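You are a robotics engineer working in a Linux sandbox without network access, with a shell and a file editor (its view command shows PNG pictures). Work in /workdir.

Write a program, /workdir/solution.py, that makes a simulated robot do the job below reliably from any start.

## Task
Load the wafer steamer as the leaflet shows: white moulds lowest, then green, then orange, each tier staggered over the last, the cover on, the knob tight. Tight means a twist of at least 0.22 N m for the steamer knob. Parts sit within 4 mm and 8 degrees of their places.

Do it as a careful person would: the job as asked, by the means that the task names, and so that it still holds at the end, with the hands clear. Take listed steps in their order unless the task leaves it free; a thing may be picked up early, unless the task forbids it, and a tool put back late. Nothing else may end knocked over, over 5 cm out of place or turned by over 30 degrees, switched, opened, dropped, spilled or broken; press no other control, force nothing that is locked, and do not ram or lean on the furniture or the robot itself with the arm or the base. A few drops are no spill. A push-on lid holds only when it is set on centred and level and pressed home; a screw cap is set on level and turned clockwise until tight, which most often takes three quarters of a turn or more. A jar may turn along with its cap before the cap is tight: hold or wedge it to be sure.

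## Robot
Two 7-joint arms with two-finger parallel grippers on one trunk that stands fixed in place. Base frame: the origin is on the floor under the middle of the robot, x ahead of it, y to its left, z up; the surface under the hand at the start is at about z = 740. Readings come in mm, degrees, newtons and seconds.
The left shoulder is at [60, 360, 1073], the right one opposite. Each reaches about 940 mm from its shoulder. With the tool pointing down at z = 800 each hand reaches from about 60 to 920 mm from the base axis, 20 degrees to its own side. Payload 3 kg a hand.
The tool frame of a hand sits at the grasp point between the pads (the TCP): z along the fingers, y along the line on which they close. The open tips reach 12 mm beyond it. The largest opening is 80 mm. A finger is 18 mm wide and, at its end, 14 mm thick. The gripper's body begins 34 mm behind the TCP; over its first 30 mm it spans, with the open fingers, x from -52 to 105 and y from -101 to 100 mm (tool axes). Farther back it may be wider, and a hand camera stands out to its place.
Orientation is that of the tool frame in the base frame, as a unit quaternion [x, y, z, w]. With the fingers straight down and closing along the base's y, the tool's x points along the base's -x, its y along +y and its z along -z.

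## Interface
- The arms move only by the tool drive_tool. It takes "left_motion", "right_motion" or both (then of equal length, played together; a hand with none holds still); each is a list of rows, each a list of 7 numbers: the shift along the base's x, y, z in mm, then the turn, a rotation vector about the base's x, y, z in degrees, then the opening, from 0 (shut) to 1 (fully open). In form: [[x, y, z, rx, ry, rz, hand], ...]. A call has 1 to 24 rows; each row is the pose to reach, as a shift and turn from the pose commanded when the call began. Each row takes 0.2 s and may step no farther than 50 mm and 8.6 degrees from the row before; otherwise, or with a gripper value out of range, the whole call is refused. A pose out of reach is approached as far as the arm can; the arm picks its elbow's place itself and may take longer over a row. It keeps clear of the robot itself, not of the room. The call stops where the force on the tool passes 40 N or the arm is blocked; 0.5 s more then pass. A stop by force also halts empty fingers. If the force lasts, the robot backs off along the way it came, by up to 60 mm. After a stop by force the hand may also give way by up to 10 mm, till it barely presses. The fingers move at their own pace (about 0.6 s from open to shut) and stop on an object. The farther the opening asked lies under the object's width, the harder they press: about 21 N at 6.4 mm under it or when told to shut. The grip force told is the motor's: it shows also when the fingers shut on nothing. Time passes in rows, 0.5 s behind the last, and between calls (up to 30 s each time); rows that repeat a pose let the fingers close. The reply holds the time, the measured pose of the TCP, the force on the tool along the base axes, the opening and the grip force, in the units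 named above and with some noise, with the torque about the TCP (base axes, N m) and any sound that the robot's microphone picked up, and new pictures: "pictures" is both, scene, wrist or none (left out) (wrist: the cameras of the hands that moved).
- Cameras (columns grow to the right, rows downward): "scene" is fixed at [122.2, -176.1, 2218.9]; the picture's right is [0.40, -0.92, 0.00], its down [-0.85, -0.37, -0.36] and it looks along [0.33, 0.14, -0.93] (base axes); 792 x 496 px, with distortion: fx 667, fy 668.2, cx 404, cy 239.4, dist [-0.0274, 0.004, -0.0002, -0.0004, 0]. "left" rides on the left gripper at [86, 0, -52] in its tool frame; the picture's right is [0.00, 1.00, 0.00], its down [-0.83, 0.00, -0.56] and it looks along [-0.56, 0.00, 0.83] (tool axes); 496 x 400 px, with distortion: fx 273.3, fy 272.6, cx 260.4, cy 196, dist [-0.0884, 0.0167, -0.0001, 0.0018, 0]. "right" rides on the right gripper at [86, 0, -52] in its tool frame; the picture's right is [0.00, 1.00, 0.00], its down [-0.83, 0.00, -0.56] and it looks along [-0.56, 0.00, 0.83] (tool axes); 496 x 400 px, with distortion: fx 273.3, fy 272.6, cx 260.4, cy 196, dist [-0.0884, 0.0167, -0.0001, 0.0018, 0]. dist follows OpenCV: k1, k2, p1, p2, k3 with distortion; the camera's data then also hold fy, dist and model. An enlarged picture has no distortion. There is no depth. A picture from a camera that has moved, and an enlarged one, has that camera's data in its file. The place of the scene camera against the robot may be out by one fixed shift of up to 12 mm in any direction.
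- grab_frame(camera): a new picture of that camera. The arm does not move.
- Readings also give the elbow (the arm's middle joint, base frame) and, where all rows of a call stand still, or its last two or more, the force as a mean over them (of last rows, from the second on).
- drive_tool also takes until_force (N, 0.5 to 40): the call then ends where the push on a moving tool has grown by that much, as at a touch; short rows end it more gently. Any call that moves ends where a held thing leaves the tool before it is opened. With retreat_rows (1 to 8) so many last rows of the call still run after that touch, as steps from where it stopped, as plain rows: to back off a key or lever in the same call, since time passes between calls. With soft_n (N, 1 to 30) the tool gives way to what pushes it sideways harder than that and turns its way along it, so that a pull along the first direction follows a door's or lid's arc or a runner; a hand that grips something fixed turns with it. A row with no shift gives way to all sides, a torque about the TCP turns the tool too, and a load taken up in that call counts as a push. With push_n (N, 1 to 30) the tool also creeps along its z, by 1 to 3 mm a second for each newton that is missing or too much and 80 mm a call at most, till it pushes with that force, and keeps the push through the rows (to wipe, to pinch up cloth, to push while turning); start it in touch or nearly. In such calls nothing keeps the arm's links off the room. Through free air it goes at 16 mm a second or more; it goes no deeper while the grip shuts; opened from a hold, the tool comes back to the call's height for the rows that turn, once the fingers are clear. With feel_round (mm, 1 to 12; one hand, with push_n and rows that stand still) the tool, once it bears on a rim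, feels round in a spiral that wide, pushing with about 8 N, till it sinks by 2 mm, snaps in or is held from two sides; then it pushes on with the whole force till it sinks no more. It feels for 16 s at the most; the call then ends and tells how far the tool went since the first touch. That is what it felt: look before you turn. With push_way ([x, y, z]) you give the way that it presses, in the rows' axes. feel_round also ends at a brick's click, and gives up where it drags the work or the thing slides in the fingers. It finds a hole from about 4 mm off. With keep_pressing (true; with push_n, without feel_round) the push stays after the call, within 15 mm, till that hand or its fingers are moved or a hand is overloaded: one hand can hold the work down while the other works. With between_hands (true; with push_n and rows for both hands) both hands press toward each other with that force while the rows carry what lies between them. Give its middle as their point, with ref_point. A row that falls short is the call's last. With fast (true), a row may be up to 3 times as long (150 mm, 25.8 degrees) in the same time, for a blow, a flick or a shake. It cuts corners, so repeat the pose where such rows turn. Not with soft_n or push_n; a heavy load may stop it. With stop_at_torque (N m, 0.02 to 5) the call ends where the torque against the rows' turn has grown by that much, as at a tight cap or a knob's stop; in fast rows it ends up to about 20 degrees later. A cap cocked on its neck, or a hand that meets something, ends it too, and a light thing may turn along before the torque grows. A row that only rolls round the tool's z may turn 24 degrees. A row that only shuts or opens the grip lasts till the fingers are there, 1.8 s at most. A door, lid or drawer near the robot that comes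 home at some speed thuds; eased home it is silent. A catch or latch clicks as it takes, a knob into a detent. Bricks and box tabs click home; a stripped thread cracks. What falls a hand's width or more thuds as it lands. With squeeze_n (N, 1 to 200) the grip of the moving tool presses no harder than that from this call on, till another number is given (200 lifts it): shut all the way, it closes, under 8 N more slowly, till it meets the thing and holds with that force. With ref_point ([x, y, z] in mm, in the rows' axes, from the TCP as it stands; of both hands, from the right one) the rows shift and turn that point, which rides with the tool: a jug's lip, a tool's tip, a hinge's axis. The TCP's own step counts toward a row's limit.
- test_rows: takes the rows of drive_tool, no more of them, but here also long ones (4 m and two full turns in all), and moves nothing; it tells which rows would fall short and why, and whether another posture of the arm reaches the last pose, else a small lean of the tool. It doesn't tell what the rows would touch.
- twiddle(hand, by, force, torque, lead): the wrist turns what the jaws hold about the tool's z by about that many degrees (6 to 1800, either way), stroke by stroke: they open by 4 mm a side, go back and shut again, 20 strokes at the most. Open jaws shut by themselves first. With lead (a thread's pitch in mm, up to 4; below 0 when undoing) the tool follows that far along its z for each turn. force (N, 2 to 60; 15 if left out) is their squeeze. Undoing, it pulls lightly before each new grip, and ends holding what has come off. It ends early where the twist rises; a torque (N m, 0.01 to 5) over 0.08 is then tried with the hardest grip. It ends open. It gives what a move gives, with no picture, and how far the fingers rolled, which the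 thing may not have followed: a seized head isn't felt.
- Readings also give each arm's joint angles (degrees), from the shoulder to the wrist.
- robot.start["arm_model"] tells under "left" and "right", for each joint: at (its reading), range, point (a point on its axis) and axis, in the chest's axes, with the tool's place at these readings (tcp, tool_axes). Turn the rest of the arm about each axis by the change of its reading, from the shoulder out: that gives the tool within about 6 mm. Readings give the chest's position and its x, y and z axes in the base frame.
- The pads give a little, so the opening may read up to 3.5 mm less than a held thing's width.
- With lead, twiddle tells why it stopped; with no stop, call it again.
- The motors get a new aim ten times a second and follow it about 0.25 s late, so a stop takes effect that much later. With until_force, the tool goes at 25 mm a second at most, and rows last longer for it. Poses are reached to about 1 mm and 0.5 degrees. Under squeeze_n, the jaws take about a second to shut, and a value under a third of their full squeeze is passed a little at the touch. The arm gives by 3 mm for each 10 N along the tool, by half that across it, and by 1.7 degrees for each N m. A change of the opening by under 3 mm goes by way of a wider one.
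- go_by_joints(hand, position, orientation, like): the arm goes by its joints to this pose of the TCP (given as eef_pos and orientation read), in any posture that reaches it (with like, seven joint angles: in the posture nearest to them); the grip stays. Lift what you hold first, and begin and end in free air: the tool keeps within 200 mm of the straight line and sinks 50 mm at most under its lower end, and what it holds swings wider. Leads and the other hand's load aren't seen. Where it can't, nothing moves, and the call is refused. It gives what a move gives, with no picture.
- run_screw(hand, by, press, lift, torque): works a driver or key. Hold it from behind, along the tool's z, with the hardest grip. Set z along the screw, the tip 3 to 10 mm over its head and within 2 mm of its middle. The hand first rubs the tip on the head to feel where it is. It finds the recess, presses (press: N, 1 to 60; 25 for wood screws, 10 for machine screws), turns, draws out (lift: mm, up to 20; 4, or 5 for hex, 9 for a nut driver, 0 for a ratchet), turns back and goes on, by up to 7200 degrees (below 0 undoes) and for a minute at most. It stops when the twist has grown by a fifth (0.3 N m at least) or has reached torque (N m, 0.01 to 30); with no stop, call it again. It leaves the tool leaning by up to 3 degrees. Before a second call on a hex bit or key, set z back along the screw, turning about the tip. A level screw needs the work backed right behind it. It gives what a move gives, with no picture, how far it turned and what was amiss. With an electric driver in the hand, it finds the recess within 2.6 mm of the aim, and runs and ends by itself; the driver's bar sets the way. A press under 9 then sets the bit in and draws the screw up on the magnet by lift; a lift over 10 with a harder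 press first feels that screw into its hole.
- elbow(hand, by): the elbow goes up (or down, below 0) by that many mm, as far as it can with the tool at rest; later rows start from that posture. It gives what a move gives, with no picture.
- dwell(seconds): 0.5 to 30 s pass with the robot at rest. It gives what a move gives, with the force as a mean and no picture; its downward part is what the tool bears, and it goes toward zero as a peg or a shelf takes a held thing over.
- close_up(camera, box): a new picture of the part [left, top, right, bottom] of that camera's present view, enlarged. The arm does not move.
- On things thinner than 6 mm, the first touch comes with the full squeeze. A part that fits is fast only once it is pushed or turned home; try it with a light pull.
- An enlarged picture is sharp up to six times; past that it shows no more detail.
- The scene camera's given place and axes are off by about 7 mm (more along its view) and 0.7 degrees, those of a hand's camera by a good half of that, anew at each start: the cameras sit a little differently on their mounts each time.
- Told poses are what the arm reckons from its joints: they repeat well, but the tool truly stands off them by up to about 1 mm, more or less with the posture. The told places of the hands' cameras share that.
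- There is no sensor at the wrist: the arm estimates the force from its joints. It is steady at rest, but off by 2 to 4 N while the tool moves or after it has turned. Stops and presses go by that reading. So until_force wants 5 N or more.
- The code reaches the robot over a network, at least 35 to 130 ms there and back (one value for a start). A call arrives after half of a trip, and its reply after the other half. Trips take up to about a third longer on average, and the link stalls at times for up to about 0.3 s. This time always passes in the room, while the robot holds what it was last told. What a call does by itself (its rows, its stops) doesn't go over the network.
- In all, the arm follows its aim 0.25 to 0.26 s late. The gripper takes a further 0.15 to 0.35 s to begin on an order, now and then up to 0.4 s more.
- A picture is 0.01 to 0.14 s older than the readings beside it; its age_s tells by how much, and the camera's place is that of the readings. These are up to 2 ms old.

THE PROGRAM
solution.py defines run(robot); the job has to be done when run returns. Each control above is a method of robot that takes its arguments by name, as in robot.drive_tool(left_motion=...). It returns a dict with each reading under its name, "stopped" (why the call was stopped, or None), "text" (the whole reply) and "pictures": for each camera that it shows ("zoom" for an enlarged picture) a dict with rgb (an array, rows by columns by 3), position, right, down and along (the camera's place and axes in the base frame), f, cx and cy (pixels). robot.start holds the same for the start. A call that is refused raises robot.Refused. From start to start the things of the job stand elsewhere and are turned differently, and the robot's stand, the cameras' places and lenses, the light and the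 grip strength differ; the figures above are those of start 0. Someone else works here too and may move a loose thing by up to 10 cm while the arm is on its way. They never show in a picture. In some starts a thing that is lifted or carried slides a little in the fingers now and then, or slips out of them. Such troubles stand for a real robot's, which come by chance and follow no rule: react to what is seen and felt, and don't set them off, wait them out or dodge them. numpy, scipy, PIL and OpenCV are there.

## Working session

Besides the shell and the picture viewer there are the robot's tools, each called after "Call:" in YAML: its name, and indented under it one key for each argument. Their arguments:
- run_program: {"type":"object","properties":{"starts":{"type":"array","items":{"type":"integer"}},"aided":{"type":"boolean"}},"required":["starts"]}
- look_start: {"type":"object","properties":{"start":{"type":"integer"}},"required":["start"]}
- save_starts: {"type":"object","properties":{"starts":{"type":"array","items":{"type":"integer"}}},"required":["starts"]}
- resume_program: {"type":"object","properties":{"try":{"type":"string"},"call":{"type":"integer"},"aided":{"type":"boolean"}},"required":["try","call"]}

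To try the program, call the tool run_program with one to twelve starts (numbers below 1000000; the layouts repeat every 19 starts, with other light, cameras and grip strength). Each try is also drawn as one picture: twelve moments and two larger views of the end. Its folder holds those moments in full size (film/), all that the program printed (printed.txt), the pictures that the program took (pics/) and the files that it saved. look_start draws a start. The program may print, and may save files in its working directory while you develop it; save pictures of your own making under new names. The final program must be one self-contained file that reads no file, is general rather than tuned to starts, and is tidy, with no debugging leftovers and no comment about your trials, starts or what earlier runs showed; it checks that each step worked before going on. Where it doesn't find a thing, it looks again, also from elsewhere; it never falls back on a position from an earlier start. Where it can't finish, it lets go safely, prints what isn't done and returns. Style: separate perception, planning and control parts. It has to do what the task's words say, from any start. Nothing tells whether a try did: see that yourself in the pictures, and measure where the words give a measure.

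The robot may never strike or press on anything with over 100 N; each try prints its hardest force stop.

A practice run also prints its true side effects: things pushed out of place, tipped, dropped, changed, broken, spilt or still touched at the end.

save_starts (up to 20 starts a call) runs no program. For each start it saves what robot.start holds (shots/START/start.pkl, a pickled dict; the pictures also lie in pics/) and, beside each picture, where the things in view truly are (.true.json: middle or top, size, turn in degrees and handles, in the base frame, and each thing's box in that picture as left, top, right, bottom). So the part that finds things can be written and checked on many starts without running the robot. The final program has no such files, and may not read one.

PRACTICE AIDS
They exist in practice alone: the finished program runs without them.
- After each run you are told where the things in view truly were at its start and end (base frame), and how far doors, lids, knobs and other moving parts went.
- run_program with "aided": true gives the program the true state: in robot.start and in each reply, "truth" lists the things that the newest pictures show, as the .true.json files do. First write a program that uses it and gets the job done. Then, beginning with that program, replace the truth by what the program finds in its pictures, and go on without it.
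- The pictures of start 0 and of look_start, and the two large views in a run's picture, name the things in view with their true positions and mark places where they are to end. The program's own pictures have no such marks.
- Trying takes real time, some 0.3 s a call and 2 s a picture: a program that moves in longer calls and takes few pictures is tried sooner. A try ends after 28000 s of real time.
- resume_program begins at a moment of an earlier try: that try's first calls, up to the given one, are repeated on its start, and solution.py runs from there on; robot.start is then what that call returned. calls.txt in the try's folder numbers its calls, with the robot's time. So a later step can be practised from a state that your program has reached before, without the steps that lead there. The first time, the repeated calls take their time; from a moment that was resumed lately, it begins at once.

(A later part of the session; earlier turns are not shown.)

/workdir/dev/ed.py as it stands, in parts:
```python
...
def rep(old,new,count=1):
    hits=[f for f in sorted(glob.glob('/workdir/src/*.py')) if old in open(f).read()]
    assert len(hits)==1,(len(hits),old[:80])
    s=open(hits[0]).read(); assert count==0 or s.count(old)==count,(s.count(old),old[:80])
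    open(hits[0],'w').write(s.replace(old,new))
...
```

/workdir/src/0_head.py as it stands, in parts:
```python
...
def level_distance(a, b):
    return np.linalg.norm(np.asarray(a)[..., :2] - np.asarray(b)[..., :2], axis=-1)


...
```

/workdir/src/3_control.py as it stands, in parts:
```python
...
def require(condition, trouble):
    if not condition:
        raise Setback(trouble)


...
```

```bash
cd /workdir && cat src/3_control.py
```

```text
# =====================================================================================
# Control
# =====================================================================================

TRIES = 6
LIFT = 45.0             # clears every loose part


class Setback(Exception):
    """A step did not work out; it may be tried again."""


def require(condition, trouble):
    if not condition:
        raise Setback(trouble)


class Arm:
    """One arm with its gripper and its camera."""

    def __init__(self, robot, side):
        self.robot, self.side = robot, side
        self.outward = 1.0 if side == "left" else -1.0
        self.reply = robot.start
        self.kinematics = Kinematics(robot.start["arm_model"][side], robot.start["chest position"],
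                                     robot.start["chest axes"])
        self.aim = ToolPose(self.reading("eef_pos"))     # the pose last commanded
        self.aim_rotation = self.rotation
        self.opening = FULL_OPENING
        self.load = None
        self.picture = None                              # the last full one
        self.mounting_error = np.zeros(6)
        self.table_z = NOMINAL_TABLE_Z

    def call(self, control, **arguments):
        try:
            return getattr(self.robot, control)(**arguments)
        except self.robot.Refused as refusal:
            raise Setback(f"{control} was refused: {refusal}") from refusal

    def reading(self, name):
        return np.array(self.reply[f"{self.side}_{name}"], float)

    @property
    def rotation(self):
        return Rotation.from_quat(self.reading("orientation")).as_matrix()

    @property
    def pose(self):
        rotation = self.rotation
        yaw = self.aim.yaw + wrap(bearing(rotation[:, 1]) - 90 - self.aim.yaw)
        return ToolPose(self.reading("eef_pos"), yaw, float(np.degrees(np.arctan2(rotation[2, 0], -rotation[2, 2]))))

    @property
    def held_pose(self):
        return self.pose.position + self.rotation @ self.load.offset, self.rotation @ self.load.rotation

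    def hold(self, part, position, rotation):
        """Note where the held part is, given its pose in the base frame."""
        self.load = Load(part, (position - self.pose.position) @ self.rotation, self.rotation.T @ rotation)

    def check_load(self):
        if self.load and (self.reading("width") < self.load.kind.grip_width - 8
                          or "left the tool" in (self.reply["stopped"] or "")):
            name, self.load = self.load.kind.name, None
            raise Setback(f"the {name} left the fingers")

    # ----- moving -----

    def drive(self, poses, **options):
        """One call through these poses; returns why it was stopped, or None."""
        rows = [np.concatenate([pose.position - self.aim.position,
                                Rotation.from_matrix(pose.rotation @ self.aim_rotation.T).as_rotvec(degrees=True),
                                [self.opening / FULL_OPENING]]).tolist() for pose in poses]
        self.reply = self.call("drive_tool", **{f"{self.side}_motion": rows}, **options)
        if self.reply["stopped"] or np.linalg.norm(self.reading("eef_pos") - poses[-1].position) > 6:
            self.aim = between(self.aim, poses[-1], 0.5)
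            self.adopt_pose()
            return self.reply["stopped"] or "out of reach"
        self.aim, self.aim_rotation = poses[-1], poses[-1].rotation
        return None

    def adopt_pose(self, share=1.0):
        """Draw the record of the commanded pose toward the measured one."""
        turn = Rotation.from_matrix(self.rotation @ self.aim_rotation.T).as_rotvec()
        self.aim = between(self.aim, self.pose, share)
        self.aim_rotation = Rotation.from_rotvec(share * turn).as_matrix() @ self.aim_rotation

    def stand(self, rows=1, **options):
        still = [[0.0] * 6 + [self.opening / FULL_OPENING]] * rows
        self.reply = self.call("drive_tool", **{f"{self.side}_motion": still}, **options)

    def set_opening(self, opening):
        if opening != self.opening:
            self.opening = opening
            self.stand()

    def move(self, *corners, step=40.0):
        """Move through free air."""
        poses = pace([self.aim, *corners], min(step, 28.0) if self.load else step)
        for first in range(0, len(poses), 24):
            stopped = self.drive(poses[first:first + 24])
            self.check_load()
            require(not stopped, f"the {self.side} arm was held up: {stopped}")
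        self.adopt_pose(0.15)

    def rise_to(self, height):
        """Move straight up until the tool is this high over the table."""
        rise = self.table_z + height - self.aim.position[2]
        if rise > 0:
            self.move(self.aim.raised(rise), step=20)

    def feel_to(self, pose):
        """Move slowly until the pose or a light touch; returns how far above the pose the tool ends."""
        start, way = self.aim, pose.position - self.aim.position
        count = int(np.clip(np.linalg.norm(way) / 4, 2, 24))
        if self.drive([between(start, pose, (k + 1) / count) for k in range(count)], until_force=8.0):
            self.check_load()
            self.aim = between(start, pose, (self.pose.position - start.position) @ way / max(way @ way, 1.0))
            self.aim_rotation = self.aim.rotation
        self.check_load()
        return self.pose.position[2] - pose.position[2]

    def feel_round(self):
        """Let a held part that bears on the rod's tip find it with its bore."""
        self.stand(2, push_n=8.0, feel_round=4.0, push_way=[0, 0, -1])
        self.adopt_pose()
        self.check_load()

    def twiddle(self, by):
        """Spin the knob along its thread, clockwise if `by` is positive; returns whether the twist rose."""
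        wrist, self.load = self.reading("joint angles")[-1], None
        self.reply = self.call("twiddle", hand=self.side, by=by, torque=0.35, lead=THREAD_PITCH * np.sign(by))
        self.aim = replace(self.aim, yaw=self.aim.yaw + wrist - self.reading("joint angles")[-1])
        self.adopt_pose()
        self.opening = KNOB.opening
        return bool(self.reply["stopped"])

    # ----- looking -----

    def camera_box(self, points):
        """The part of the camera's picture that holds these points, with some room around them."""
        along = self.rotation @ CAMERA_AXIS
        right = self.rotation[:, 1]
        picture = dict(self.picture, position=self.pose.position + self.rotation @ CAMERA_MOUNT,
                       right=right, down=np.cross(along, right), along=along)
        pixels = View(picture, self.mounting_error).project(points)
        size = np.array(self.picture["rgb"].shape[1::-1])
        half = np.clip(((np.ptp(pixels, axis=0) + 24) / size).max(), 1 / 6, 1) * size / 2
        middle = np.clip((pixels.min(axis=0) + pixels.max(axis=0)) / 2, half, size - half)
        return [int(v) for v in (*(middle - half), *(middle + half))]

    def look(self, at=None):
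        """A new view; enlarged around the points `at` if these are given."""
        if at is None:
            self.stand(pictures="wrist")
            picture = self.picture = self.reply["pictures"][self.side]
        else:
            self.stand()
            picture = self.call("close_up", camera=self.side, box=self.camera_box(at))["pictures"]["zoom"]
        self.check_load()
        view = View(picture, self.mounting_error)
        if self.load and at is not None:        # a small part's rim shows between the fingers
            return view
        margin = 1.0 if self.mounting_error.any() else 4.0
        return view.behind(hand_solids(self.pose.position, self.rotation, float(self.reading("width")), margin))

    def look_at(self, kind, position):
        """A view of a part close by, enlarged if it is small."""
        return self.look(position + cylinder(kind.radius + 4, -4, kind.height + 4) if kind.radius < 30 else None)

    def look_in_hand(self):
        """Measure anew how the held part sits between the pads."""
        view = self.look_at(self.load.kind, self.held_pose[0])
        match = fit_close(view, self.load.kind, *self.held_pose)
        require(match.convincing, f"the held {self.load.kind.name} is not seen well")
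        self.hold(self.load.part, match.position, match.rotation)
        return view


class Job:
    """The steps of the leaflet."""

    def __init__(self, robot):
        self.world = World()
        self.arms = [Arm(robot, "left"), Arm(robot, "right")]
        self.busy_arm = self.arms[0]

    @property
    def steamer(self):
        return self.world.steamer

    # ----- getting about -----

    def by_nearness(self, point):
        return sorted(self.arms, key=lambda arm: level_distance(arm.kinematics.shoulder, point))

    def follow_route(self, arm, pose):
        arm.move(*plan_route(arm.kinematics, arm.pose, pose, self.world.obstacles(), arm.load))

    def park(self, arm):
        rest = ToolPose(np.array([400.0, 470.0 * arm.outward, self.world.table_z + 310]))
        if np.linalg.norm(arm.pose.position - rest.position) > 10 or abs(arm.pose.yaw) > 5:
            self.follow_route(arm, rest)

    def travel(self, arm, pose):
        for other in self.arms:
            if other is not arm:
                self.park(other)
        self.busy_arm = arm
        if not arm.load:
            arm.opening = FULL_OPENING
        self.follow_route(arm, pose)

    # ----- looking at the table -----

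    def sweep(self, arm, shift=0.0):
        """Views of the arm's half of the table."""
        views = []
        for x, y, height in ((400, 470, 310), (620, 440, 290), (620, 110, 290), (420, 110, 310)):
            station = np.array([x + shift, (y - shift) * arm.outward, self.world.table_z + height])
            self.travel(arm, ToolPose(station, shift * arm.outward))
            views.append(arm.look())
            self.world.note_parts(views[-1], arm.table_z)
        return views

    def calibrate(self, arm, views):
        """Look at the nearest parts from all round to learn how the camera sits on the hand."""
        easy = arm.kinematics.easy_spot
        marks = [p.position for p in self.world.parts if p.kind in (LEAF, MOULD)] or [easy]
        nearest = min(marks, key=lambda p: level_distance(p, easy))
        spot = at_height(easy + np.clip(nearest - easy, -200, [130, 200, 0]), self.world.table_z)
        for yaw, tilt in ((60, 0), (60, 36), (-50, 0), (-130, 40), (-150, 0)):
            yaw *= arm.outward
            pose = ToolPose(spot - 35 * heading(yaw) * (tilt == 0) + 190 * UP, yaw, tilt)
            if arm.kinematics.solve([pose])[0][0] > 0:
                self.travel(arm, pose)
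                views.append(arm.look())
        result = calibrate(views, arm.table_z)
        require(result, f"the {arm.side} camera sees too few parts")
        arm.mounting_error, arm.table_z = result

    def survey(self):
        seen = []
        for arm in self.arms[::-1]:
            views = self.sweep(arm)
            self.calibrate(arm, views)
            seen += [(view, arm.table_z) for view in views]
        self.world.table_z = np.mean([arm.table_z for arm in self.arms])
        self.world.parts = []
        for view, table_z in seen:
            self.world.note_parts(view, table_z)
        self.world.note_table([view for view, _ in seen])
        self.world.steamer = Steamer(self.find(FOOT)[0].position)

    def find(self, kind, colour=None):
        """The loose parts of this sort; if the map has none, the table is searched from ever other places."""
        arms = sorted(self.arms, key=lambda arm: arm is not self.busy_arm)
        for shift, arm in itertools.product((0.0, 40.0), arms):
            if not self.world.loose(kind, colour):
                self.sweep(arm, shift)
        require(self.world.loose(kind, colour), f"no {colour or 'loose'} {kind.name} is to be seen")
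        return self.world.loose(kind, colour)

    # ----- looking at the steamer -----

    def locate_steamer(self, arm, view, reach=8.0):
        """Fit the steamer's topmost wide part in a view; returns whether it was found."""
        steamer, tier = self.steamer, len(self.steamer.leaf_yaws) - 1
        if steamer.covered:
            match = fit_level(view, COVER.outline[:72], steamer.origin(arm.table_z, COVER_SEAT), 0.0, reach, 0)
        elif tier < 0:
            match = fit_level(view, FOOT.outline, steamer.origin(arm.table_z), 0.0, reach, 0)
        else:
            origin = steamer.tier_origin(arm.table_z, tier)
            outline = np.vstack([lobe_outline(a, (tier, seat) not in steamer.filled) for seat, a in enumerate(LOBES)])
            if reach <= 8:
                view = view.behind(steamer.solids_above(arm.table_z, origin[2] + PLATE_TOP))
            match = fit_level(view, outline, origin, steamer.leaf_yaws[tier], reach, min(reach, 30))
            if match.convincing:
                steamer.leaf_yaws[tier] = match.yaw
        if match.convincing:
            steamer.centre = match.position
        return match.convincing

    def look_down_rod(self, arm, near_yaw):
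        """Measure the rod's place, and the turn of its hexagon, from straight above."""
        steamer = self.steamer
        for _ in range(3):
            before = steamer.origin(arm.table_z, ROD_TOP)
            pose = plan_view(arm.kinematics, self.world, before, 130.0, (44.0, 34.0, 20.0), near_yaw)
            require(pose, "the camera cannot be brought over the rod")
            self.travel(arm, pose)
            view = arm.look()
            require(self.locate_steamer(arm, view) or self.locate_steamer(arm, view, 110.0), "the steamer is not seen")
            if level_distance(before, steamer.centre) < 6:
                arm.move(replace(pose, position=pose.position + at_height(steamer.centre - view.position, 0)))
                break
        if steamer.covered:
            outline, turn = np.vstack([circle(12.8, KNOB_SEAT - 0.4), circle(TIP_RADIUS, ROD_TOP, 24)]), 0
        elif len(steamer.leaf_yaws) == len(TIER_COLOURS):
            outline, turn = hexagon(BORE_RADIUS, COLLAR_TOP + len(TIER_COLOURS) * TIER_HEIGHT, hole=True), 30
        else:
            outline, turn = hexagon(HEX_RADIUS, HEX_TOP), 30
        origin = steamer.origin(arm.table_z)
        match = fit_rod(arm.look(origin + outline[:, :3] * [1.3, 1.3, 1]), outline, origin, turn)
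        require(match.convincing, "the rod is not seen well")
        steamer.centre = match.position
        if turn:
            steamer.hex_yaw += wrap(match.yaw - steamer.hex_yaw, 60.0)

    # ----- handling -----

    def choose(self, kind, colour, goal, goal_yaw=None, arms=None):
        """An arm and its way to bring a part to the goal. If need be, the part is first moved into its reach."""
        arms = arms or self.arms
        for _ in range(2):
            parts = sorted(self.find(kind, colour), key=lambda part: level_distance(part.position, goal))
            options = [(arm, plan) for arm in arms for part in parts
                       if (plan := plan_transfer(arm.kinematics, self.world, part, goal, goal_yaw))]
            if options:
                return max(options, key=lambda o: o[1].score + 0.7 * (o[0] is self.busy_arm)
                           - level_distance(o[1].part.position, goal) / 1500)
            self.move_on_table((giver, plan_relay(giver.kinematics, taker.kinematics, self.world, part, goal))
                               for part, giver, taker in itertools.product(parts, self.arms, arms))
        raise Setback(f"the {kind.name} cannot be brought to its place")

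    def move_on_table(self, options):
        """Carry out the first of these (arm, transfer or None) that there is."""
        arm, plan = next((option for option in options if option[1]), (None, None))
        require(plan, "a part or its place is out of reach")
        self.pick(arm, plan)
        self.set_down(arm, plan.goal, plan.place.yaw)

    def pick(self, arm, plan):
        part, kind = plan.part, plan.part.kind
        planned = replace(part)
        self.travel(arm, plan.pick.raised(70))
        view = arm.look()
        self.world.note_parts(view, arm.table_z)
        match = fit_standing(view, kind, at_height(part.position, arm.table_z), part.yaw)
        if not match.convincing and part in self.world.parts:
            self.world.parts.remove(part)
        turn = wrap(match.yaw - planned.yaw, kind.symmetry) if kind.symmetry else 0.0
        pose = grip_pose(kind, match.position, plan.pick.yaw + turn, plan.pick.tilt)
        require(part in self.world.parts and level_distance(match.position, planned.position) < 15 and abs(turn) < 12
                and clearance(pose, kind.opening, self.world.obstacles(part)) > 1.5,
                f"things round the {kind.name} are not as they were")
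        arm.opening = kind.opening
        arm.move(pose.raised(32))
        require(arm.feel_to(pose) < 2, f"the fingers met something above the {kind.name}")
        arm.set_opening(0.0)
        if abs(arm.reading("width") - kind.grip_width) > 5:
            arm.set_opening(kind.opening)
            raise Setback(f"the fingers missed the {kind.name}")
        self.world.parts.remove(part)
        arm.hold(part, match.position, match.rotation)
        arm.move(pose.raised(LIFT), step=15)
        return arm.look_in_hand()

    def release(self, arm, height):
        """Let go and rise to this height over the table."""
        kind, arm.load = arm.load.kind, None
        arm.set_opening(kind.opening)
        arm.rise_to(height)

    def set_down(self, arm, spot, tool_yaw):
        """Stand the held part on the table."""
        spot = at_height(spot, arm.table_z)
        self.travel(arm, arm.load.pose_for(spot + LIFT * UP, tool_yaw))
        arm.feel_to(arm.load.pose_for(spot - 3 * UP, tool_yaw))
        self.world.parts.append(replace(arm.load.part, position=spot, yaw=bearing(arm.held_pose[1][:, 0])))
        self.release(arm, 90.0)

    def fetch_for_rod(self, kind, height, tier=None):
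        """Hold a part just over the rod, a leaf turned as its tier needs; returns the arm."""
        steamer = self.steamer
        arm, plan = self.choose(kind, None, steamer.origin(self.world.table_z, height))
        self.look_down_rod(arm, plan.place.yaw)
        yaw = steamer.leaf_yaw(tier) if kind is LEAF else None
        arm, plan = self.choose(kind, None, steamer.origin(self.world.table_z, height), yaw, [arm])
        self.pick(arm, plan)
        self.travel(arm, arm.load.pose_for(steamer.origin(arm.table_z, ROD_TOP + 20), plan.place.yaw, yaw))
        arm.look_in_hand()
        arm.move(arm.load.pose_for(steamer.origin(arm.table_z, ROD_TOP + 5), plan.place.yaw, yaw))
        return arm

    def slide_down(self, arm, height, slack):
        """Lower the held part along the rod until its underside is within `slack` of this height."""
        kind, yaw = arm.load.kind, arm.aim.yaw
        for twist in (0, 4, -4, 8, -8, 0):
            arm.feel_to(arm.aim.raised(arm.table_z + height - 2 - arm.held_pose[0][2]))
            reached = arm.held_pose[0][2] - arm.table_z
            if reached < height + slack:
                return
            if kind is LEAF and reached < ROD_TOP - 8:
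                arm.drive([replace(arm.aim.raised(3), yaw=yaw), replace(arm.aim.raised(3), yaw=yaw + twist)])
            else:
                arm.feel_round()
        raise Setback(f"the {kind.name} does not go down the rod")

    # ----- the steps -----

    def make_room(self):
        """Move aside what the steamer would hem in, and draw the foot nearer if it is too far to load."""
        world, kinematics = self.world, [arm.kinematics for arm in self.arms]
        nearest = self.by_nearness(self.steamer.centre)[0]
        self.look_down_rod(nearest, -100 * nearest.outward)
        site = plan_site(kinematics, world)
        for part in parts_in_the_way(kinematics, world, site):
            near = (part.position + nearest.kinematics.easy_spot) / 2
            self.move_on_table((arm, plan_transfer(arm.kinematics, world, part, spot))
                               for spot in spare_spots(world.with_steamer(Steamer(site)), part.kind.radius, near)
                               for arm in self.by_nearness(part.position))
        if level_distance(site, self.steamer.centre) > 1:
            self.slide_foot(nearest, site)

    def slide_foot(self, arm, site):
        foot = Part(FOOT, self.steamer.origin(arm.table_z), self.steamer.hex_yaw)
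        options = grip_options(arm.kinematics, self.world, FOOT, foot.position, pick_yaws(arm.kinematics, foot),
                               GRIP_TILTS[FOOT], self.world.obstacles(steamer_from=np.inf))
        require(options, "the foot is out of reach")
        pose = max(options, key=lambda option: option[0])[1]
        self.travel(arm, pose.raised(ROD_TOP + 35 - FOOT.grip_height))
        arm.opening = FOOT.opening
        require(arm.feel_to(pose) < 3, "the fingers met something beside the rod")
        arm.set_opening(0.0)
        arm.move(replace(pose, position=pose.position + at_height(site - foot.position, 0)), step=5)
        self.steamer.centre = site
        arm.set_opening(FOOT.opening)
        arm.rise_to(ROD_TOP + 35)
        self.look_down_rod(arm, pose.yaw)

    def add_leaf(self, tier):
        steamer = self.steamer
        arm = self.fetch_for_rod(LEAF, COLLAR_TOP + tier * TIER_HEIGHT, tier)
        self.slide_down(arm, COLLAR_TOP + tier * TIER_HEIGHT, 3.0)
        self.release(arm, ROD_TOP + 35)
        steamer.leaf_yaws.append(steamer.leaf_yaw(tier))
        if not self.locate_steamer(arm, arm.look()):
            steamer.leaf_yaws.pop()
            raise Setback("the leaf is not seen on the rod")

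    def add_mould(self, tier, seat):
        steamer, colour = self.steamer, TIER_COLOURS[tier]
        arm, plan = self.choose(MOULD, colour, steamer.seat(self.world.table_z, tier, seat))
        view = self.pick(arm, plan)
        plan.part.tints.append(mould_tint(view, arm.held_pose[0]))
        require(colour_name(plan.part.tints) == colour, f"the mould is not {colour}")
        self.travel(arm, arm.load.pose_for(steamer.seat(arm.table_z, tier, seat) + 100 * UP, plan.place.yaw))
        view = arm.look().behind(Part(MOULD, arm.held_pose[0]).solids)
        require(self.locate_steamer(arm, view), "the seat is not seen")
        arm.look_in_hand()
        goal = steamer.seat(arm.table_z, tier, seat)
        pose = arm.load.pose_for(goal, plan.place.yaw)
        arm.move(pose.raised(95))
        require(arm.feel_to(pose.raised(-1)) < 5, "the mould met something above its seat")
        self.release(arm, ROD_TOP + 35)
        view = arm.look_at(MOULD, goal).behind(steamer.solids_above(arm.table_z, goal[2] + 15))
        match = fit_seated_mould(view, goal)
        require(match.convincing and level_distance(match.position, goal) < 4, "the mould is not seen in its seat")
        steamer.filled.add((tier, seat))

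    def add_cover(self):
        arm = self.fetch_for_rod(COVER, COVER_SEAT)
        self.slide_down(arm, COVER_SEAT, 3.0)
        self.release(arm, ROD_TOP + 45)
        self.steamer.covered = True
        self.steamer.covered = self.locate_steamer(arm, arm.look())
        require(self.steamer.covered, "the cover is not seen on the rod")

    def add_knob(self):
        arm = self.fetch_for_rod(KNOB, KNOB_START)
        self.slide_down(arm, KNOB_START, 1.5)
        self.steamer.knob_on = True
        arm.twiddle(360.0)

    def centre_on_knob(self, arm):
        """Bring the open fingers round the knob, each pad across two lobes; returns the knob's height."""
        expected = self.steamer.origin(arm.table_z, (KNOB_SEAT + KNOB_START) / 2)
        match = fit_knob(arm.look_at(KNOB, expected), expected)
        require(match.convincing, "the knob is not seen on the rod")
        self.steamer.centre = match.position
        yaw = arm.aim.yaw + (25 if arm.reading("joint angles")[-1] > 90 else 0)
        arm.move(grip_pose(KNOB, match.position, yaw + wrap(match.yaw - yaw, KNOB.symmetry), 0.0))
        return match.position[2] - arm.table_z

    def wring(self, arm, **options):
        """Turn the knob on by a little with the full grip, pressing the steamer down so that it stays."""
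        arm.set_opening(0.0)
        pressed = arm.aim.raised(-4)
        arm.drive([between(arm.aim, pressed, share) for share in (0.4, 0.7, 1.0)])
        stopped = arm.drive([replace(pressed, yaw=pressed.yaw - turn) for turn in (3, 6, 9, 12)], **options)
        arm.drive([arm.pose])
        arm.set_opening(KNOB.opening)
        return bool(stopped)

    def tighten_knob(self):
        arm = self.busy_arm
        for _ in range(8):
            gap = self.centre_on_knob(arm) - KNOB_SEAT
            if arm.twiddle(float(np.clip(360 * gap / THREAD_PITCH, 180, 1080))):
                break
        for _ in range(4):
            require(self.centre_on_knob(arm) < KNOB_SEAT + 2, "the knob is not down on the cover")
            self.wring(arm)
            self.centre_on_knob(arm)
            if self.wring(arm, stop_at_torque=1.6 * TIGHT_TWIST):       # the reading wanders
                return arm.rise_to(ROD_TOP + 70)
        raise Setback("the knob does not get tight")

    def steps(self):
        steps = [("survey", self.survey, ()), ("making room", self.make_room, ())]
        for tier, colour in enumerate(TIER_COLOURS):
            steps.append((f"leaf {tier + 1}", self.add_leaf, (tier,)))
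            steps += [(f"{colour} mould {seat + 1}", self.add_mould, (tier, seat)) for seat in range(len(LOBES))]
        return steps + [("cover", self.add_cover, ()), ("knob", self.add_knob, ()),
                        ("tightening", self.tighten_knob, ())]

    def recover(self):
        """Get clear, put back what is held, and look at what lies below."""
        arm = self.busy_arm
        if not arm.load and not arm.opening:
            arm.set_opening(FULL_OPENING)
        arm.rise_to(ROD_TOP + 70)
        if arm.load:
            self.set_down(arm, arm.load.part.position, arm.aim.yaw)
        self.world.note_parts(arm.look(), arm.table_z)

    def attempt(self, name, action, arguments):
        """Try a step until it works; returns whether it did."""
        for count in range(TRIES):
            try:
                if count:
                    self.recover()
                action(*arguments)
                return True
            except Setback as setback:
                print(f"{name}: {setback}")
        return False

    def finish(self):
        """Leave with empty hands, clear of everything."""
        if self.busy_arm.load:
            self.recover()
        for arm in self.arms:
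            arm.rise_to(ROD_TOP + 70)
            self.park(arm)


def run(robot):
    job = Job(robot)
    steps = job.steps()
    while steps and job.attempt(*steps[0]):
        steps.pop(0)
    job.attempt("clearing the hands", job.finish, ())
    if steps:
        print("Not done:", ", ".join(name for name, _, _ in steps))
    else:
        print("The steamer is loaded and its knob is tight.")
```

```bash
cd /workdir && cat dev/hook.py dev/mk.sh dev/brief.sh dev/ed.py dev/all.py; ls runs | tail -20
```

```text
# ---------------- development wrapper ----------------
import pickle, sys, traceback, time, os
_log=open('log.txt','w'); _n=[0]; _pic=[0]; _truth=[None]
def print(*a): _log.write(' '.join(str(x) for x in a)+'\n'); _log.flush()
np.set_printoptions(precision=2,suppress=True,linewidth=200)
class _Spy:
    def __init__(s,r): s.r=r; s.start=r.start; s.Refused=r.Refused
    def __getattr__(s,name):
        def f(**kw):
            _n[0]+=1
            r=getattr(s.r,name)(**kw)
            if r.get('pictures'):
                _pic[0]+=1; print(f'  #{_n[0]} picture {_pic[0]} {name}')
                if r.get('truth'): pickle.dump(r['truth'],open(f'fits/{_pic[0]:03d}.truth','wb'))
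                return r
            side=kw.get('hand') or ('left' if 'left_motion' in kw else 'right')
            g=lambda k:r.get(side+'_'+k)
            o={k:v for k,v in kw.items() if 'motion' not in k}
            known=('time','left_','right_','chest','left joints','right joints')
            extra=[l for l in r['text'].split('\n') if not l.startswith(known)]
            print(f"  #{_n[0]} {r.get('time')} {side[0]} {g('eef_pos')} F{g('force')} Tz{(g('wrist_torque') or [0])[-1]} w{g('width')}/{g('gripper_force')} q{[round(x) for x in g('joint angles') or []]}".replace(', ',','),o or '',extra or '')
            return r
        return f
def _draw(m,size=400,pad=1.2):
    px,n=m.trace(np.zeros((1,6)));px=px[0];seen=sample(m.view.clear,px)>.99
    q=px[seen] if seen.sum()>3 else px
    c=(q.min(0)+q.max(0))/2;h=(q.max(0)-q.min(0)).max()/2*pad;S=size/2/h
    M=np.array([[S,0,size/2-S*c[0]],[0,S,size/2-S*c[1]]])
    im=cv2.warpAffine(np.ascontiguousarray(m.view.rgb[...,::-1]).astype('u1'),M,(size,size),flags=cv2.INTER_CUBIC)
    for p,s in zip(px,seen): cv2.circle(im,tuple(np.clip(np.round(M@[*p,1]),-9999,9999).astype(int).tolist()),1,(255,0,255) if s else (0,0,0),-1)
    cv2.putText(im,f'{m.support:.2f} {m.visible:.2f}',(3,size-5),0,.5,(0,255,255));return im
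os.makedirs('fits',exist_ok=True)
def _watch(name):
    f=globals()[name]
    def g(view,*a,**k):
        m=f(view,*a,**k); base=f'fits/{_pic[0]:03d}_{name[4:]}'
        while os.path.exists(base+'.pkl'): base+='+'
        pickle.dump((dict(view.picture,rgb=None),view.position,view.axes,np.packbits(view.clear>0),[getattr(x,'name',x) if isinstance(x,Kind) else x for x in a if not isinstance(x,Part)],_pic[0]),open(base+'.pkl','wb'))
        if isinstance(m,Match):
            cv2.imwrite(base+'.jpg',_draw(m)); print('  FIT',_pic[0],name,m.position,f'yaw {m.yaw:.1f} lean {np.degrees(m.rotation[:2,2])} sup {m.support:.2f} vis {m.visible:.2f}')
        else: print('  FIT',_pic[0],name,m and (m.position,round(m.yaw,1)))
        return m
    globals()[name]=g
for _k in [k for k in globals() if k.startswith('fit_')]: _watch(_k)
_hold=Arm.hold
def _h(s,*a):
    _hold(s,*a); l=s.load; t=l.pose_for(np.zeros(3),0.).tilt
    print('  HOLD',l.kind.name,tool_rotation(0.,s.pose.tilt)@l.offset,f'tilt {t:.1f} (tool {s.pose.tilt:.1f}, yaw {s.pose.yaw:.0f}) roll {np.degrees(l.rotation[1,2]):.1f}')
Arm.hold=_h
class _P(pickle.Pickler):
    def persistent_id(s,o):
        if isinstance(o,Kind): return o.name.upper()
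        if isinstance(o,_Spy): return '_robot'
        if isinstance(o,type) and globals().get(o.__name__) is o and o.__module__==__name__: return o.__name__
class _U(pickle.Unpickler):
    def persistent_load(s,i): return globals()[i]
def run(robot):
    global _robot
    _robot=_Spy(robot); first=0; t0=time.time()
    if RESUME: first,job=_U(open(RESUME,'rb')).load(); globals().get('patch',id)(job)
    else: job=Job(_robot)
    try:
        for k,step in list(enumerate(job.steps()))[first:LAST]:
            _P(open(f'state{k}.pkl','wb')).dump((k,job)); print('STEP',k,step[0],'after call',_n[0],'real',round(time.time()-t0),'cpu',round(time.process_time()))
            if not job.attempt(*step): sys.stdout.write('GAVE UP '+step[0]); print('GAVE UP'); break
            if k==0:
                for a in job.arms: print('  CAL',a.side,a.mounting_error,round(a.table_z,2))
                print('  MAP',[(p.kind.name if not p.tints else colour_name(p.tints),*p.position[:2].round().astype(int).tolist()) for p in job.world.parts],job.world.sides,job.world.backdrop.min(0,initial=9999),job.world.backdrop.max(0,initial=-9999))
                cv2.imwrite('table.png',job.world.table.astype('u1')*255)
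        _P(open(f'state_end.pkl','wb')).dump((LAST if LAST<99 else len(job.steps()),job)); print('END after call',_n[0],'real',round(time.time()-t0))
        if 'extra' in globals(): extra(job,_robot)
        elif LAST==99: job.attempt('finish',job.finish,())
    except Exception: print('FAILED',traceback.format_exc()); sys.stdout.write(traceback.format_exc()[-600:])
#!/bin/bash
# mk.sh LAST [RESUME state] [extra file]
cd /workdir; (cat src/*.py; echo; echo "LAST=${1:-99}"; echo "RESUME='${2:+/workdir/runs/$2}'"; cat dev/hook.py $3) > solution.py; python3 -m py_compile solution.py
#!/bin/bash
grep -v -E '^  #' /workdir/runs/$1*/log.txt | cut -c1-${2:-130}
import glob
def rep(old,new,count=1):
    hits=[f for f in sorted(glob.glob('/workdir/src/*.py')) if old in open(f).read()]
    assert len(hits)==1,(len(hits),old[:80])
    s=open(hits[0]).read(); assert count==0 or s.count(old)==count,(s.count(old),old[:80])
    open(hits[0],'w').write(s.replace(old,new))
def between(a,b,new):
    hits=[f for f in sorted(glob.glob('/workdir/src/*.py')) if a in open(f).read()]
    assert len(hits)==1,(len(hits),a)
    s=open(hits[0]).read(); assert s.count(a)==1,a
    i=s.index(a); j=s.index(b,i+len(a)) if b else len(s)
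    open(hits[0],'w').write(s[:i]+new+s[j:])
import glob
exec(''.join(open(f).read() for f in sorted(glob.glob('/workdir/src/*.py')))+open('/workdir/dev/lib.py').read())
002_start0
003_start0
004_start0
006_start0
007_start0
008_start0
009_start0
010_start0
011_start0
012_start0
013_start0
014_start0
015_start0
016_start0
017_start0
018_start1
018_start2
018_start3
018_start4
```

```bash
cd /workdir && python3 - <<'E'
import sys; sys.path.insert(0,'dev')
from ed import *
rep('require(match.convincing and level_distance(match.position, goal) < 4, "the mould is not seen in its seat")','require(match.support > 0.35 and level_distance(match.position, goal) < 4, "the mould is not seen in its seat")')
E
dev/mk.sh 99; nproc; free -g | head -2
```

```text
2
               total        used        free      shared  buff/cache   available
Mem:               3           0           3           0           0           3
```

Call:
run_program:
  starts: [1,2,3,4,5,6]
  aided: true

```text
start 1: the program ran to its end; ended at 866 s after 367 calls; force stops 0; side effects: none; picture: runs/019_start1/film.png
truly, at the start (base frame, mm): steamer foot middle [586.0, -62.0, 810.0], turned -100.0 degrees; steamer leaf middle [487.0, 143.0, 756.0], turned -80.0 degrees; white sago mould middle [442.0, -2.0, 749.0], turned 127.0 degrees; white sago mould middle [747.0, -454.0, 749.0], turned 69.0 degrees; white sago mould middle [438.0, -279.0, 749.0], turned -128.0 degrees; steamer leaf middle [681.0, 159.0, 756.0], turned -46.0 degrees; green sago mould middle [428.0, -192.0, 749.0], turned -82.0 degrees; green sago mould middle [539.0, -190.0, 749.0], turned -73.0 degrees; green sago mould middle [616.0, -572.0, 749.0], turned 77.0 degrees; steamer leaf middle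 [528.0, 416.0, 756.0], turned 155.0 degrees; orange sago mould middle [639.0, -431.0, 749.0], turned -146.0 degrees; orange sago mould middle [536.0, -541.0, 749.0], turned 163.0 degrees; orange sago mould middle [443.0, -419.0, 749.0], turned -131.0 degrees; drip cover middle [693.0, -254.0, 751.0], turned -92.0 degrees; steamer knob middle [729.0, -94.0, 750.0], turned -130.0 degrees; leaflet middle [938.0, -34.0, 873.0], turned -93.0 degrees
truly, at the end (base frame, mm): steamer foot middle [583.0, -63.0, 810.0], turned -118.0 degrees; steamer leaf middle [573.0, -57.0, 806.0], turned -118.0 degrees; white sago mould middle [628.0, -87.0, 770.0], turned 108.0 degrees; white sago mould middle [581.0, -13.0, 770.0], turned 51.0 degrees; white sago mould middle [541.0, -90.0, 770.0], turned -97.0 degrees; steamer leaf middle [573.0, -70.0, 774.0], turned -57.0 degrees; green sago mould middle [539.0, -40.0, 802.0], turned 180.0 degrees; green sago mould middle [625.0, -37.0, 802.0], turned -102.0 degrees; green sago mould middle [585.0, -114.0, 802.0], turned 59.0 degrees; steamer leaf middle [583.0, -50.0, 838.0], turned -178.0 degrees; orange sago mould middle [541.0, -89.0, 834.0], turned -165.0 degrees; orange sago mould middle [628.0, -86.0, 834.0], turned -148.0 degrees; drip cover middle [584.0, -62.0, 859.0], turned -111.0 degrees; steamer knob middle [583.0, -63.0, 880.0], turned -112.0 degrees

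start 2: the program ran to its end; ended at 414 s after 194 calls; force stops 0; side effects: none; picture: runs/019_start2/film.png
truly, at the start (base frame, mm): steamer foot middle [605.0, 150.0, 810.0], turned -90.0 degrees; steamer leaf middle [484.0, 329.0, 756.0], turned -82.0 degrees; white sago mould middle [448.0, 106.0, 749.0], turned -115.0 degrees; white sago mould middle [679.0, -192.0, 749.0], turned 78.0 degrees; white sago mould middle [474.0, -148.0, 749.0], turned -93.0 degrees; steamer leaf middle [671.0, 346.0, 756.0], turned -45.0 degrees; green sago mould middle [499.0, -245.0, 749.0], turned 98.0 degrees; green sago mould middle [731.0, 114.0, 749.0], turned 57.0 degrees; green sago mould middle [396.0, -249.0, 749.0], turned -134.0 degrees; steamer leaf middle [606.0, 611.0, 756.0], turned -28.0 degrees; orange sago mould middle [493.0, 6.0, 749.0], turned 16.0 degrees; orange sago mould middle [746.0, -277.0, 749.0], turned -63.0 degrees; orange sago mould middle [529.0, -330.0, 749.0], turned 90.0 degrees; drip cover middle [666.0, -45.0, 751.0], turned -87.0 degrees; steamer knob middle [461.0, 200.0, 750.0], turned -129.0 degrees; leaflet middle [914.0, 147.0, 873.0], turned -98.0 degrees
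truly, at the end (base frame, mm): steamer foot middle [605.0, 150.0, 810.0], turned -90.0 degrees; steamer leaf middle [611.0, 161.0, 806.0], turned 149.0 degrees; white sago mould middle [579.0, 194.0, 770.0], turned -85.0 degrees; white sago mould middle [655.0, 150.0, 770.0], turned -92.0 degrees; steamer leaf middle [599.0, 139.0, 774.0], turned -30.0 degrees; green sago mould middle [499.0, -245.0, 749.0], turned 98.0 degrees; green sago mould middle [631.0, 193.0, 802.0], turned 56.0 degrees; green sago mould middle [396.0, -249.0, 749.0], turned -134.0 degrees; steamer leaf middle [606.0, 611.0, 756.0], turned -28.0 degrees; orange sago mould middle [746.0, -277.0, 749.0], turned -63.0 degrees; orange sago mould middle [529.0, -330.0, 749.0], turned 90.0 degrees; drip cover middle [666.0, -45.0, 751.0], turned -87.0 degrees; steamer knob middle [520.0, 480.0, 750.0], turned -100.0 degrees
GAVE UP green mould 2

start 3: the program ran to its end; ended at 1019 s after 398 calls; force stops 0; side effects: none; picture: runs/019_start3/film.png
truly, at the start (base frame, mm): steamer foot middle [805.0, 136.0, 810.0], turned 13.0 degrees; steamer leaf middle [598.0, 310.0, 756.0], turned -85.0 degrees; white sago mould middle [521.0, 23.0, 749.0], turned -172.0 degrees; white sago mould middle [545.0, -376.0, 749.0], turned -179.0 degrees; white sago mould middle [671.0, -256.0, 749.0], turned 17.0 degrees; steamer leaf middle [796.0, 369.0, 756.0], turned 86.0 degrees; green sago mould middle [548.0, -90.0, 749.0], turned 64.0 degrees; green sago mould middle [613.0, 0.0, 749.0], turned -5.0 degrees; green sago mould middle [824.0, -281.0, 749.0], turned 144.0 degrees; steamer leaf middle [812.0, 632.0, 756.0], turned -62.0 degrees; orange sago mould middle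 [608.0, -175.0, 749.0], turned 8.0 degrees; orange sago mould middle [574.0, -253.0, 749.0], turned -79.0 degrees; orange sago mould middle [630.0, -82.0, 749.0], turned 179.0 degrees; drip cover middle [778.0, -56.0, 751.0], turned -90.0 degrees; steamer knob middle [683.0, 147.0, 750.0], turned 120.0 degrees
truly, at the end (base frame, mm): steamer foot middle [764.0, 160.0, 810.0], turned 21.0 degrees; steamer leaf middle [751.0, 161.0, 806.0], turned -99.0 degrees; white sago mould middle [733.0, 121.0, 770.0], turned 0.0 degrees; steamer leaf middle [776.0, 158.0, 774.0], turned 81.0 degrees; green sago mould middle [714.0, 166.0, 802.0], turned 44.0 degrees; green sago mould middle [783.0, 114.0, 802.0], turned 143.0 degrees; steamer leaf middle [756.0, 150.0, 838.0], turned -40.0 degrees; drip cover middle [764.0, 159.0, 859.0], turned -52.0 degrees; steamer knob middle [764.0, 160.0, 880.0], turned 95.0 degrees

start 4: the program ran to its end; ended at 791 s after 337 calls; force stops 0; side effects: none; picture: runs/019_start4/film.png
truly, at the start (base frame, mm): steamer foot middle [666.0, 103.0, 810.0], turned -94.0 degrees; steamer leaf middle [538.0, 318.0, 756.0], turned 1.0 degrees; white sago mould middle [538.0, 38.0, 749.0], turned 63.0 degrees; white sago mould middle [567.0, -196.0, 749.0], turned -104.0 degrees; white sago mould middle [476.0, -213.0, 749.0], turned 73.0 degrees; steamer leaf middle [742.0, 317.0, 756.0], turned -56.0 degrees; green sago mould middle [494.0, -95.0, 749.0], turned -96.0 degrees; green sago mould middle [572.0, -62.0, 749.0], turned -167.0 degrees; green sago mould middle [766.0, -307.0, 749.0], turned -164.0 degrees; steamer leaf middle [562.0, 541.0, 756.0], turned 117.0 degrees; orange sago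 mould middle [545.0, -380.0, 749.0], turned -142.0 degrees; orange sago mould middle [655.0, -279.0, 749.0], turned 30.0 degrees; orange sago mould middle [662.0, -373.0, 749.0], turned -62.0 degrees; drip cover middle [735.0, -77.0, 751.0], turned -87.0 degrees; steamer knob middle [498.0, 175.0, 750.0], turned 11.0 degrees
truly, at the end (base frame, mm): steamer foot middle [667.0, 103.0, 810.0], turned -105.0 degrees; steamer leaf middle [670.0, 91.0, 806.0], turned 15.0 degrees; white sago mould middle [716.0, 90.0, 770.0], turned 52.0 degrees; white sago mould middle [633.0, 66.0, 770.0], turned -44.0 degrees; white sago mould middle [655.0, 151.0, 770.0], turned 123.0 degrees; steamer leaf middle [658.0, 94.0, 774.0], turned -45.0 degrees; green sago mould middle [620.0, 115.0, 802.0], turned -105.0 degrees; green sago mould middle [703.0, 138.0, 802.0], turned -177.0 degrees; green sago mould middle [681.0, 54.0, 802.0], turned -174.0 degrees; steamer leaf middle [679.0, 99.0, 838.0], turned 76.0 degrees; drip cover middle [666.0, 103.0, 859.0], turned -98.0 degrees; steamer knob middle [667.0, 103.0, 880.0], turned -35.0 degrees

start 5: the program ran to its end; ended at 984 s after 369 calls; force stops 0; side effects: none; picture: runs/019_start5/film.png
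truly, at the start (base frame, mm): steamer foot middle [553.0, 90.0, 810.0], turned -2.0 degrees; steamer leaf middle [445.0, 322.0, 756.0], turned -92.0 degrees; white sago mould middle [372.0, -49.0, 749.0], turned -89.0 degrees; white sago mould middle [692.0, -252.0, 749.0], turned -151.0 degrees; white sago mould middle [391.0, -162.0, 749.0], turned -37.0 degrees; steamer leaf middle [657.0, 292.0, 756.0], turned -49.0 degrees; green sago mould middle [480.0, -180.0, 749.0], turned -148.0 degrees; green sago mould middle [508.0, -55.0, 749.0], turned 4.0 degrees; green sago mould middle [605.0, -253.0, 749.0], turned -87.0 degrees; steamer leaf middle [602.0, 530.0, 756.0], turned -39.0 degrees; orange sago mould middle [471.0, -299.0, 749.0], turned -139.0 degrees; orange sago mould middle [379.0, -363.0, 749.0], turned -99.0 degrees; orange sago mould middle [593.0, -389.0, 749.0], turned -41.0 degrees; drip cover middle [662.0, -92.0, 751.0], turned -85.0 degrees; steamer knob middle [444.0, 137.0, 750.0], turned -176.0 degrees; leaflet middle [885.0, 128.0, 873.0], turned -90.0 degrees
truly, at the end (base frame, mm): steamer foot middle [551.0, 89.0, 810.0], turned -73.0 degrees; white sago mould middle [503.0, 73.0, 770.0], turned -158.0 degrees; white sago mould middle [589.0, 55.0, 770.0], turned -107.0 degrees; steamer leaf middle [542.0, 97.0, 806.0], turned -132.0 degrees; green sago mould middle [598.0, 103.0, 802.0], turned 152.0 degrees; green sago mould middle [514.0, 121.0, 802.0], turned -65.0 degrees; green sago mould middle [542.0, 40.0, 802.0], turned -157.0 degrees; steamer leaf middle [540.0, 85.0, 838.0], turned -73.0 degrees; orange sago mould middle [562.0, 137.0, 834.0], turned 22.0 degrees; orange sago mould middle [504.0, 73.0, 834.0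], turned -86.0 degrees; drip cover middle [552.0, 88.0, 859.0], turned -156.0 degrees; steamer knob middle [551.0, 89.0, 880.0], turned 93.0 degrees

start 6: the program ran to its end; ended at 913 s after 368 calls; force stops 0; side effects: none; picture: runs/019_start6/film.png
truly, at the start (base frame, mm): steamer foot middle [601.0, 40.0, 810.0], turned -109.0 degrees; steamer leaf middle [453.0, 256.0, 756.0], turned -136.0 degrees; white sago mould middle [446.0, -127.0, 749.0], turned 106.0 degrees; white sago mould middle [630.0, -303.0, 749.0], turned 30.0 degrees; white sago mould middle [532.0, -104.0, 749.0], turned 169.0 degrees; steamer leaf middle [677.0, 257.0, 756.0], turned -57.0 degrees; green sago mould middle [458.0, -2.0, 749.0], turned -16.0 degrees; green sago mould middle [472.0, -241.0, 749.0], turned 117.0 degrees; green sago mould middle [454.0, -440.0, 749.0], turned -110.0 degrees; steamer leaf middle [549.0, 473.0, 756.0], turned 178.0 degrees; orange sago mould middle [768.0, 28.0, 749.0], turned 91.0 degrees; orange sago mould middle [476.0, -354.0, 749.0], turned 115.0 degrees; orange sago mould middle [671.0, -433.0, 749.0], turned -3.0 degrees; drip cover middle [686.0, -162.0, 751.0], turned -93.0 degrees; steamer knob middle [435.0, 72.0, 750.0], turned -141.0 degrees
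truly, at the end (base frame, mm): steamer foot middle [656.0, 115.0, 810.0], turned -59.0 degrees; steamer leaf middle [645.0, 121.0, 774.0], turned -119.0 degrees; white sago mould middle [611.0, 140.0, 770.0], turned -138.0 degrees; white sago mould middle [657.0, 65.0, 770.0], turned -124.0 degrees; white sago mould middle [699.0, 141.0, 770.0], turned -144.0 degrees; steamer leaf middle [656.0, 103.0, 838.0], turned 1.0 degrees; green sago mould middle [614.0, 88.0, 802.0], turned 61.0 degrees; green sago mould middle [654.0, 166.0, 802.0], turned 165.0 degrees; green sago mould middle [700.0, 92.0, 802.0], turned -64.0 degrees; steamer leaf middle [656.0, 128.0, 806.0], turned -178.0 degrees; orange sago mould middle [698.0, 141.0, 834.0], turned -53.0 degrees; orange sago mould middle [656.0, 65.0, 834.0], turned 172.0 degrees; orange sago mould middle [612.0, 140.0, 834.0], turned 33.0 degrees; drip cover middle [656.0, 115.0, 859.0], turned -47.0 degrees; steamer knob middle [656.0, 115.0, 880.0], turned -124.0 degrees
GAVE UP tightening
```

```bash
cd /workdir; for s in 1 2 3 4 5 6; do echo "== $s"; grep -v -E '^  (#|FIT|HOLD|MAP)' runs/019_start$s/log.txt | grep -v '^STEP' | cut -c1-200; done
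```

```text
== 1
  CAL left [ 1.36  0.73 -4.01 -0.15  0.17 -0.1 ] 739.14
  CAL right [-2.19 -1.14 -0.95 -0.22  0.4   0.32] 740.17
white mould 1: things round the mould are not as they were
green mould 2: the mould left the fingers
END after call 365 real 1276
== 2
  CAL left [ 1.77  0.46  0.61 -0.01  0.13  0.34] 739.39
  CAL right [ 2.4  -0.98 -7.93 -0.39  0.22 -0.15] 739.58
green mould 2: things round the mould are not as they were
green mould 2: things round the mould are not as they were
green mould 2: things round the mould are not as they were
green mould 2: things round the mould are not as they were
green mould 2: things round the mould are not as they were
green mould 2: things round the mould are not as they were
GAVE UP
END after call 192 real 576
== 3
  CAL left [-1.13 -0.02  3.33  0.47  0.06 -0.25] 739.02
  CAL right [-1.32  1.6   3.57 -0.32  0.28 -0.38] 740.25
END after call 397 real 1525
== 4
  CAL left [-5.37 -0.43  6.12 -0.11  0.02 -0.31] 738.02
  CAL right [-2.19  1.01  1.69 -0.22  0.17 -0.1 ] 740.75
END after call 336 real 1244
== 5
  CAL left [ 2.47  0.57 -6.31 -0.33  0.31  0.11] 739.0
  CAL right [ 1.44 -3.   -1.63 -0.13  0.15  0.1 ] 740.68
END after call 368 real 1542
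== 6
  CAL left [ 3.81  3.7  -1.68 -0.13 -0.14  0.65] 739.25
  CAL right [ 1.46  0.66  5.46  0.07  0.17 -0.1 ] 739.96
tightening: the knob is not seen on the rod
tightening: the knob is not seen on the rod
tightening: the knob is not seen on the rod
tightening: the knob is not seen on the rod
tightening: the knob is not seen on the rod
tightening: the knob is not seen on the rod
GAVE UP
END after call 367 real 1364
```

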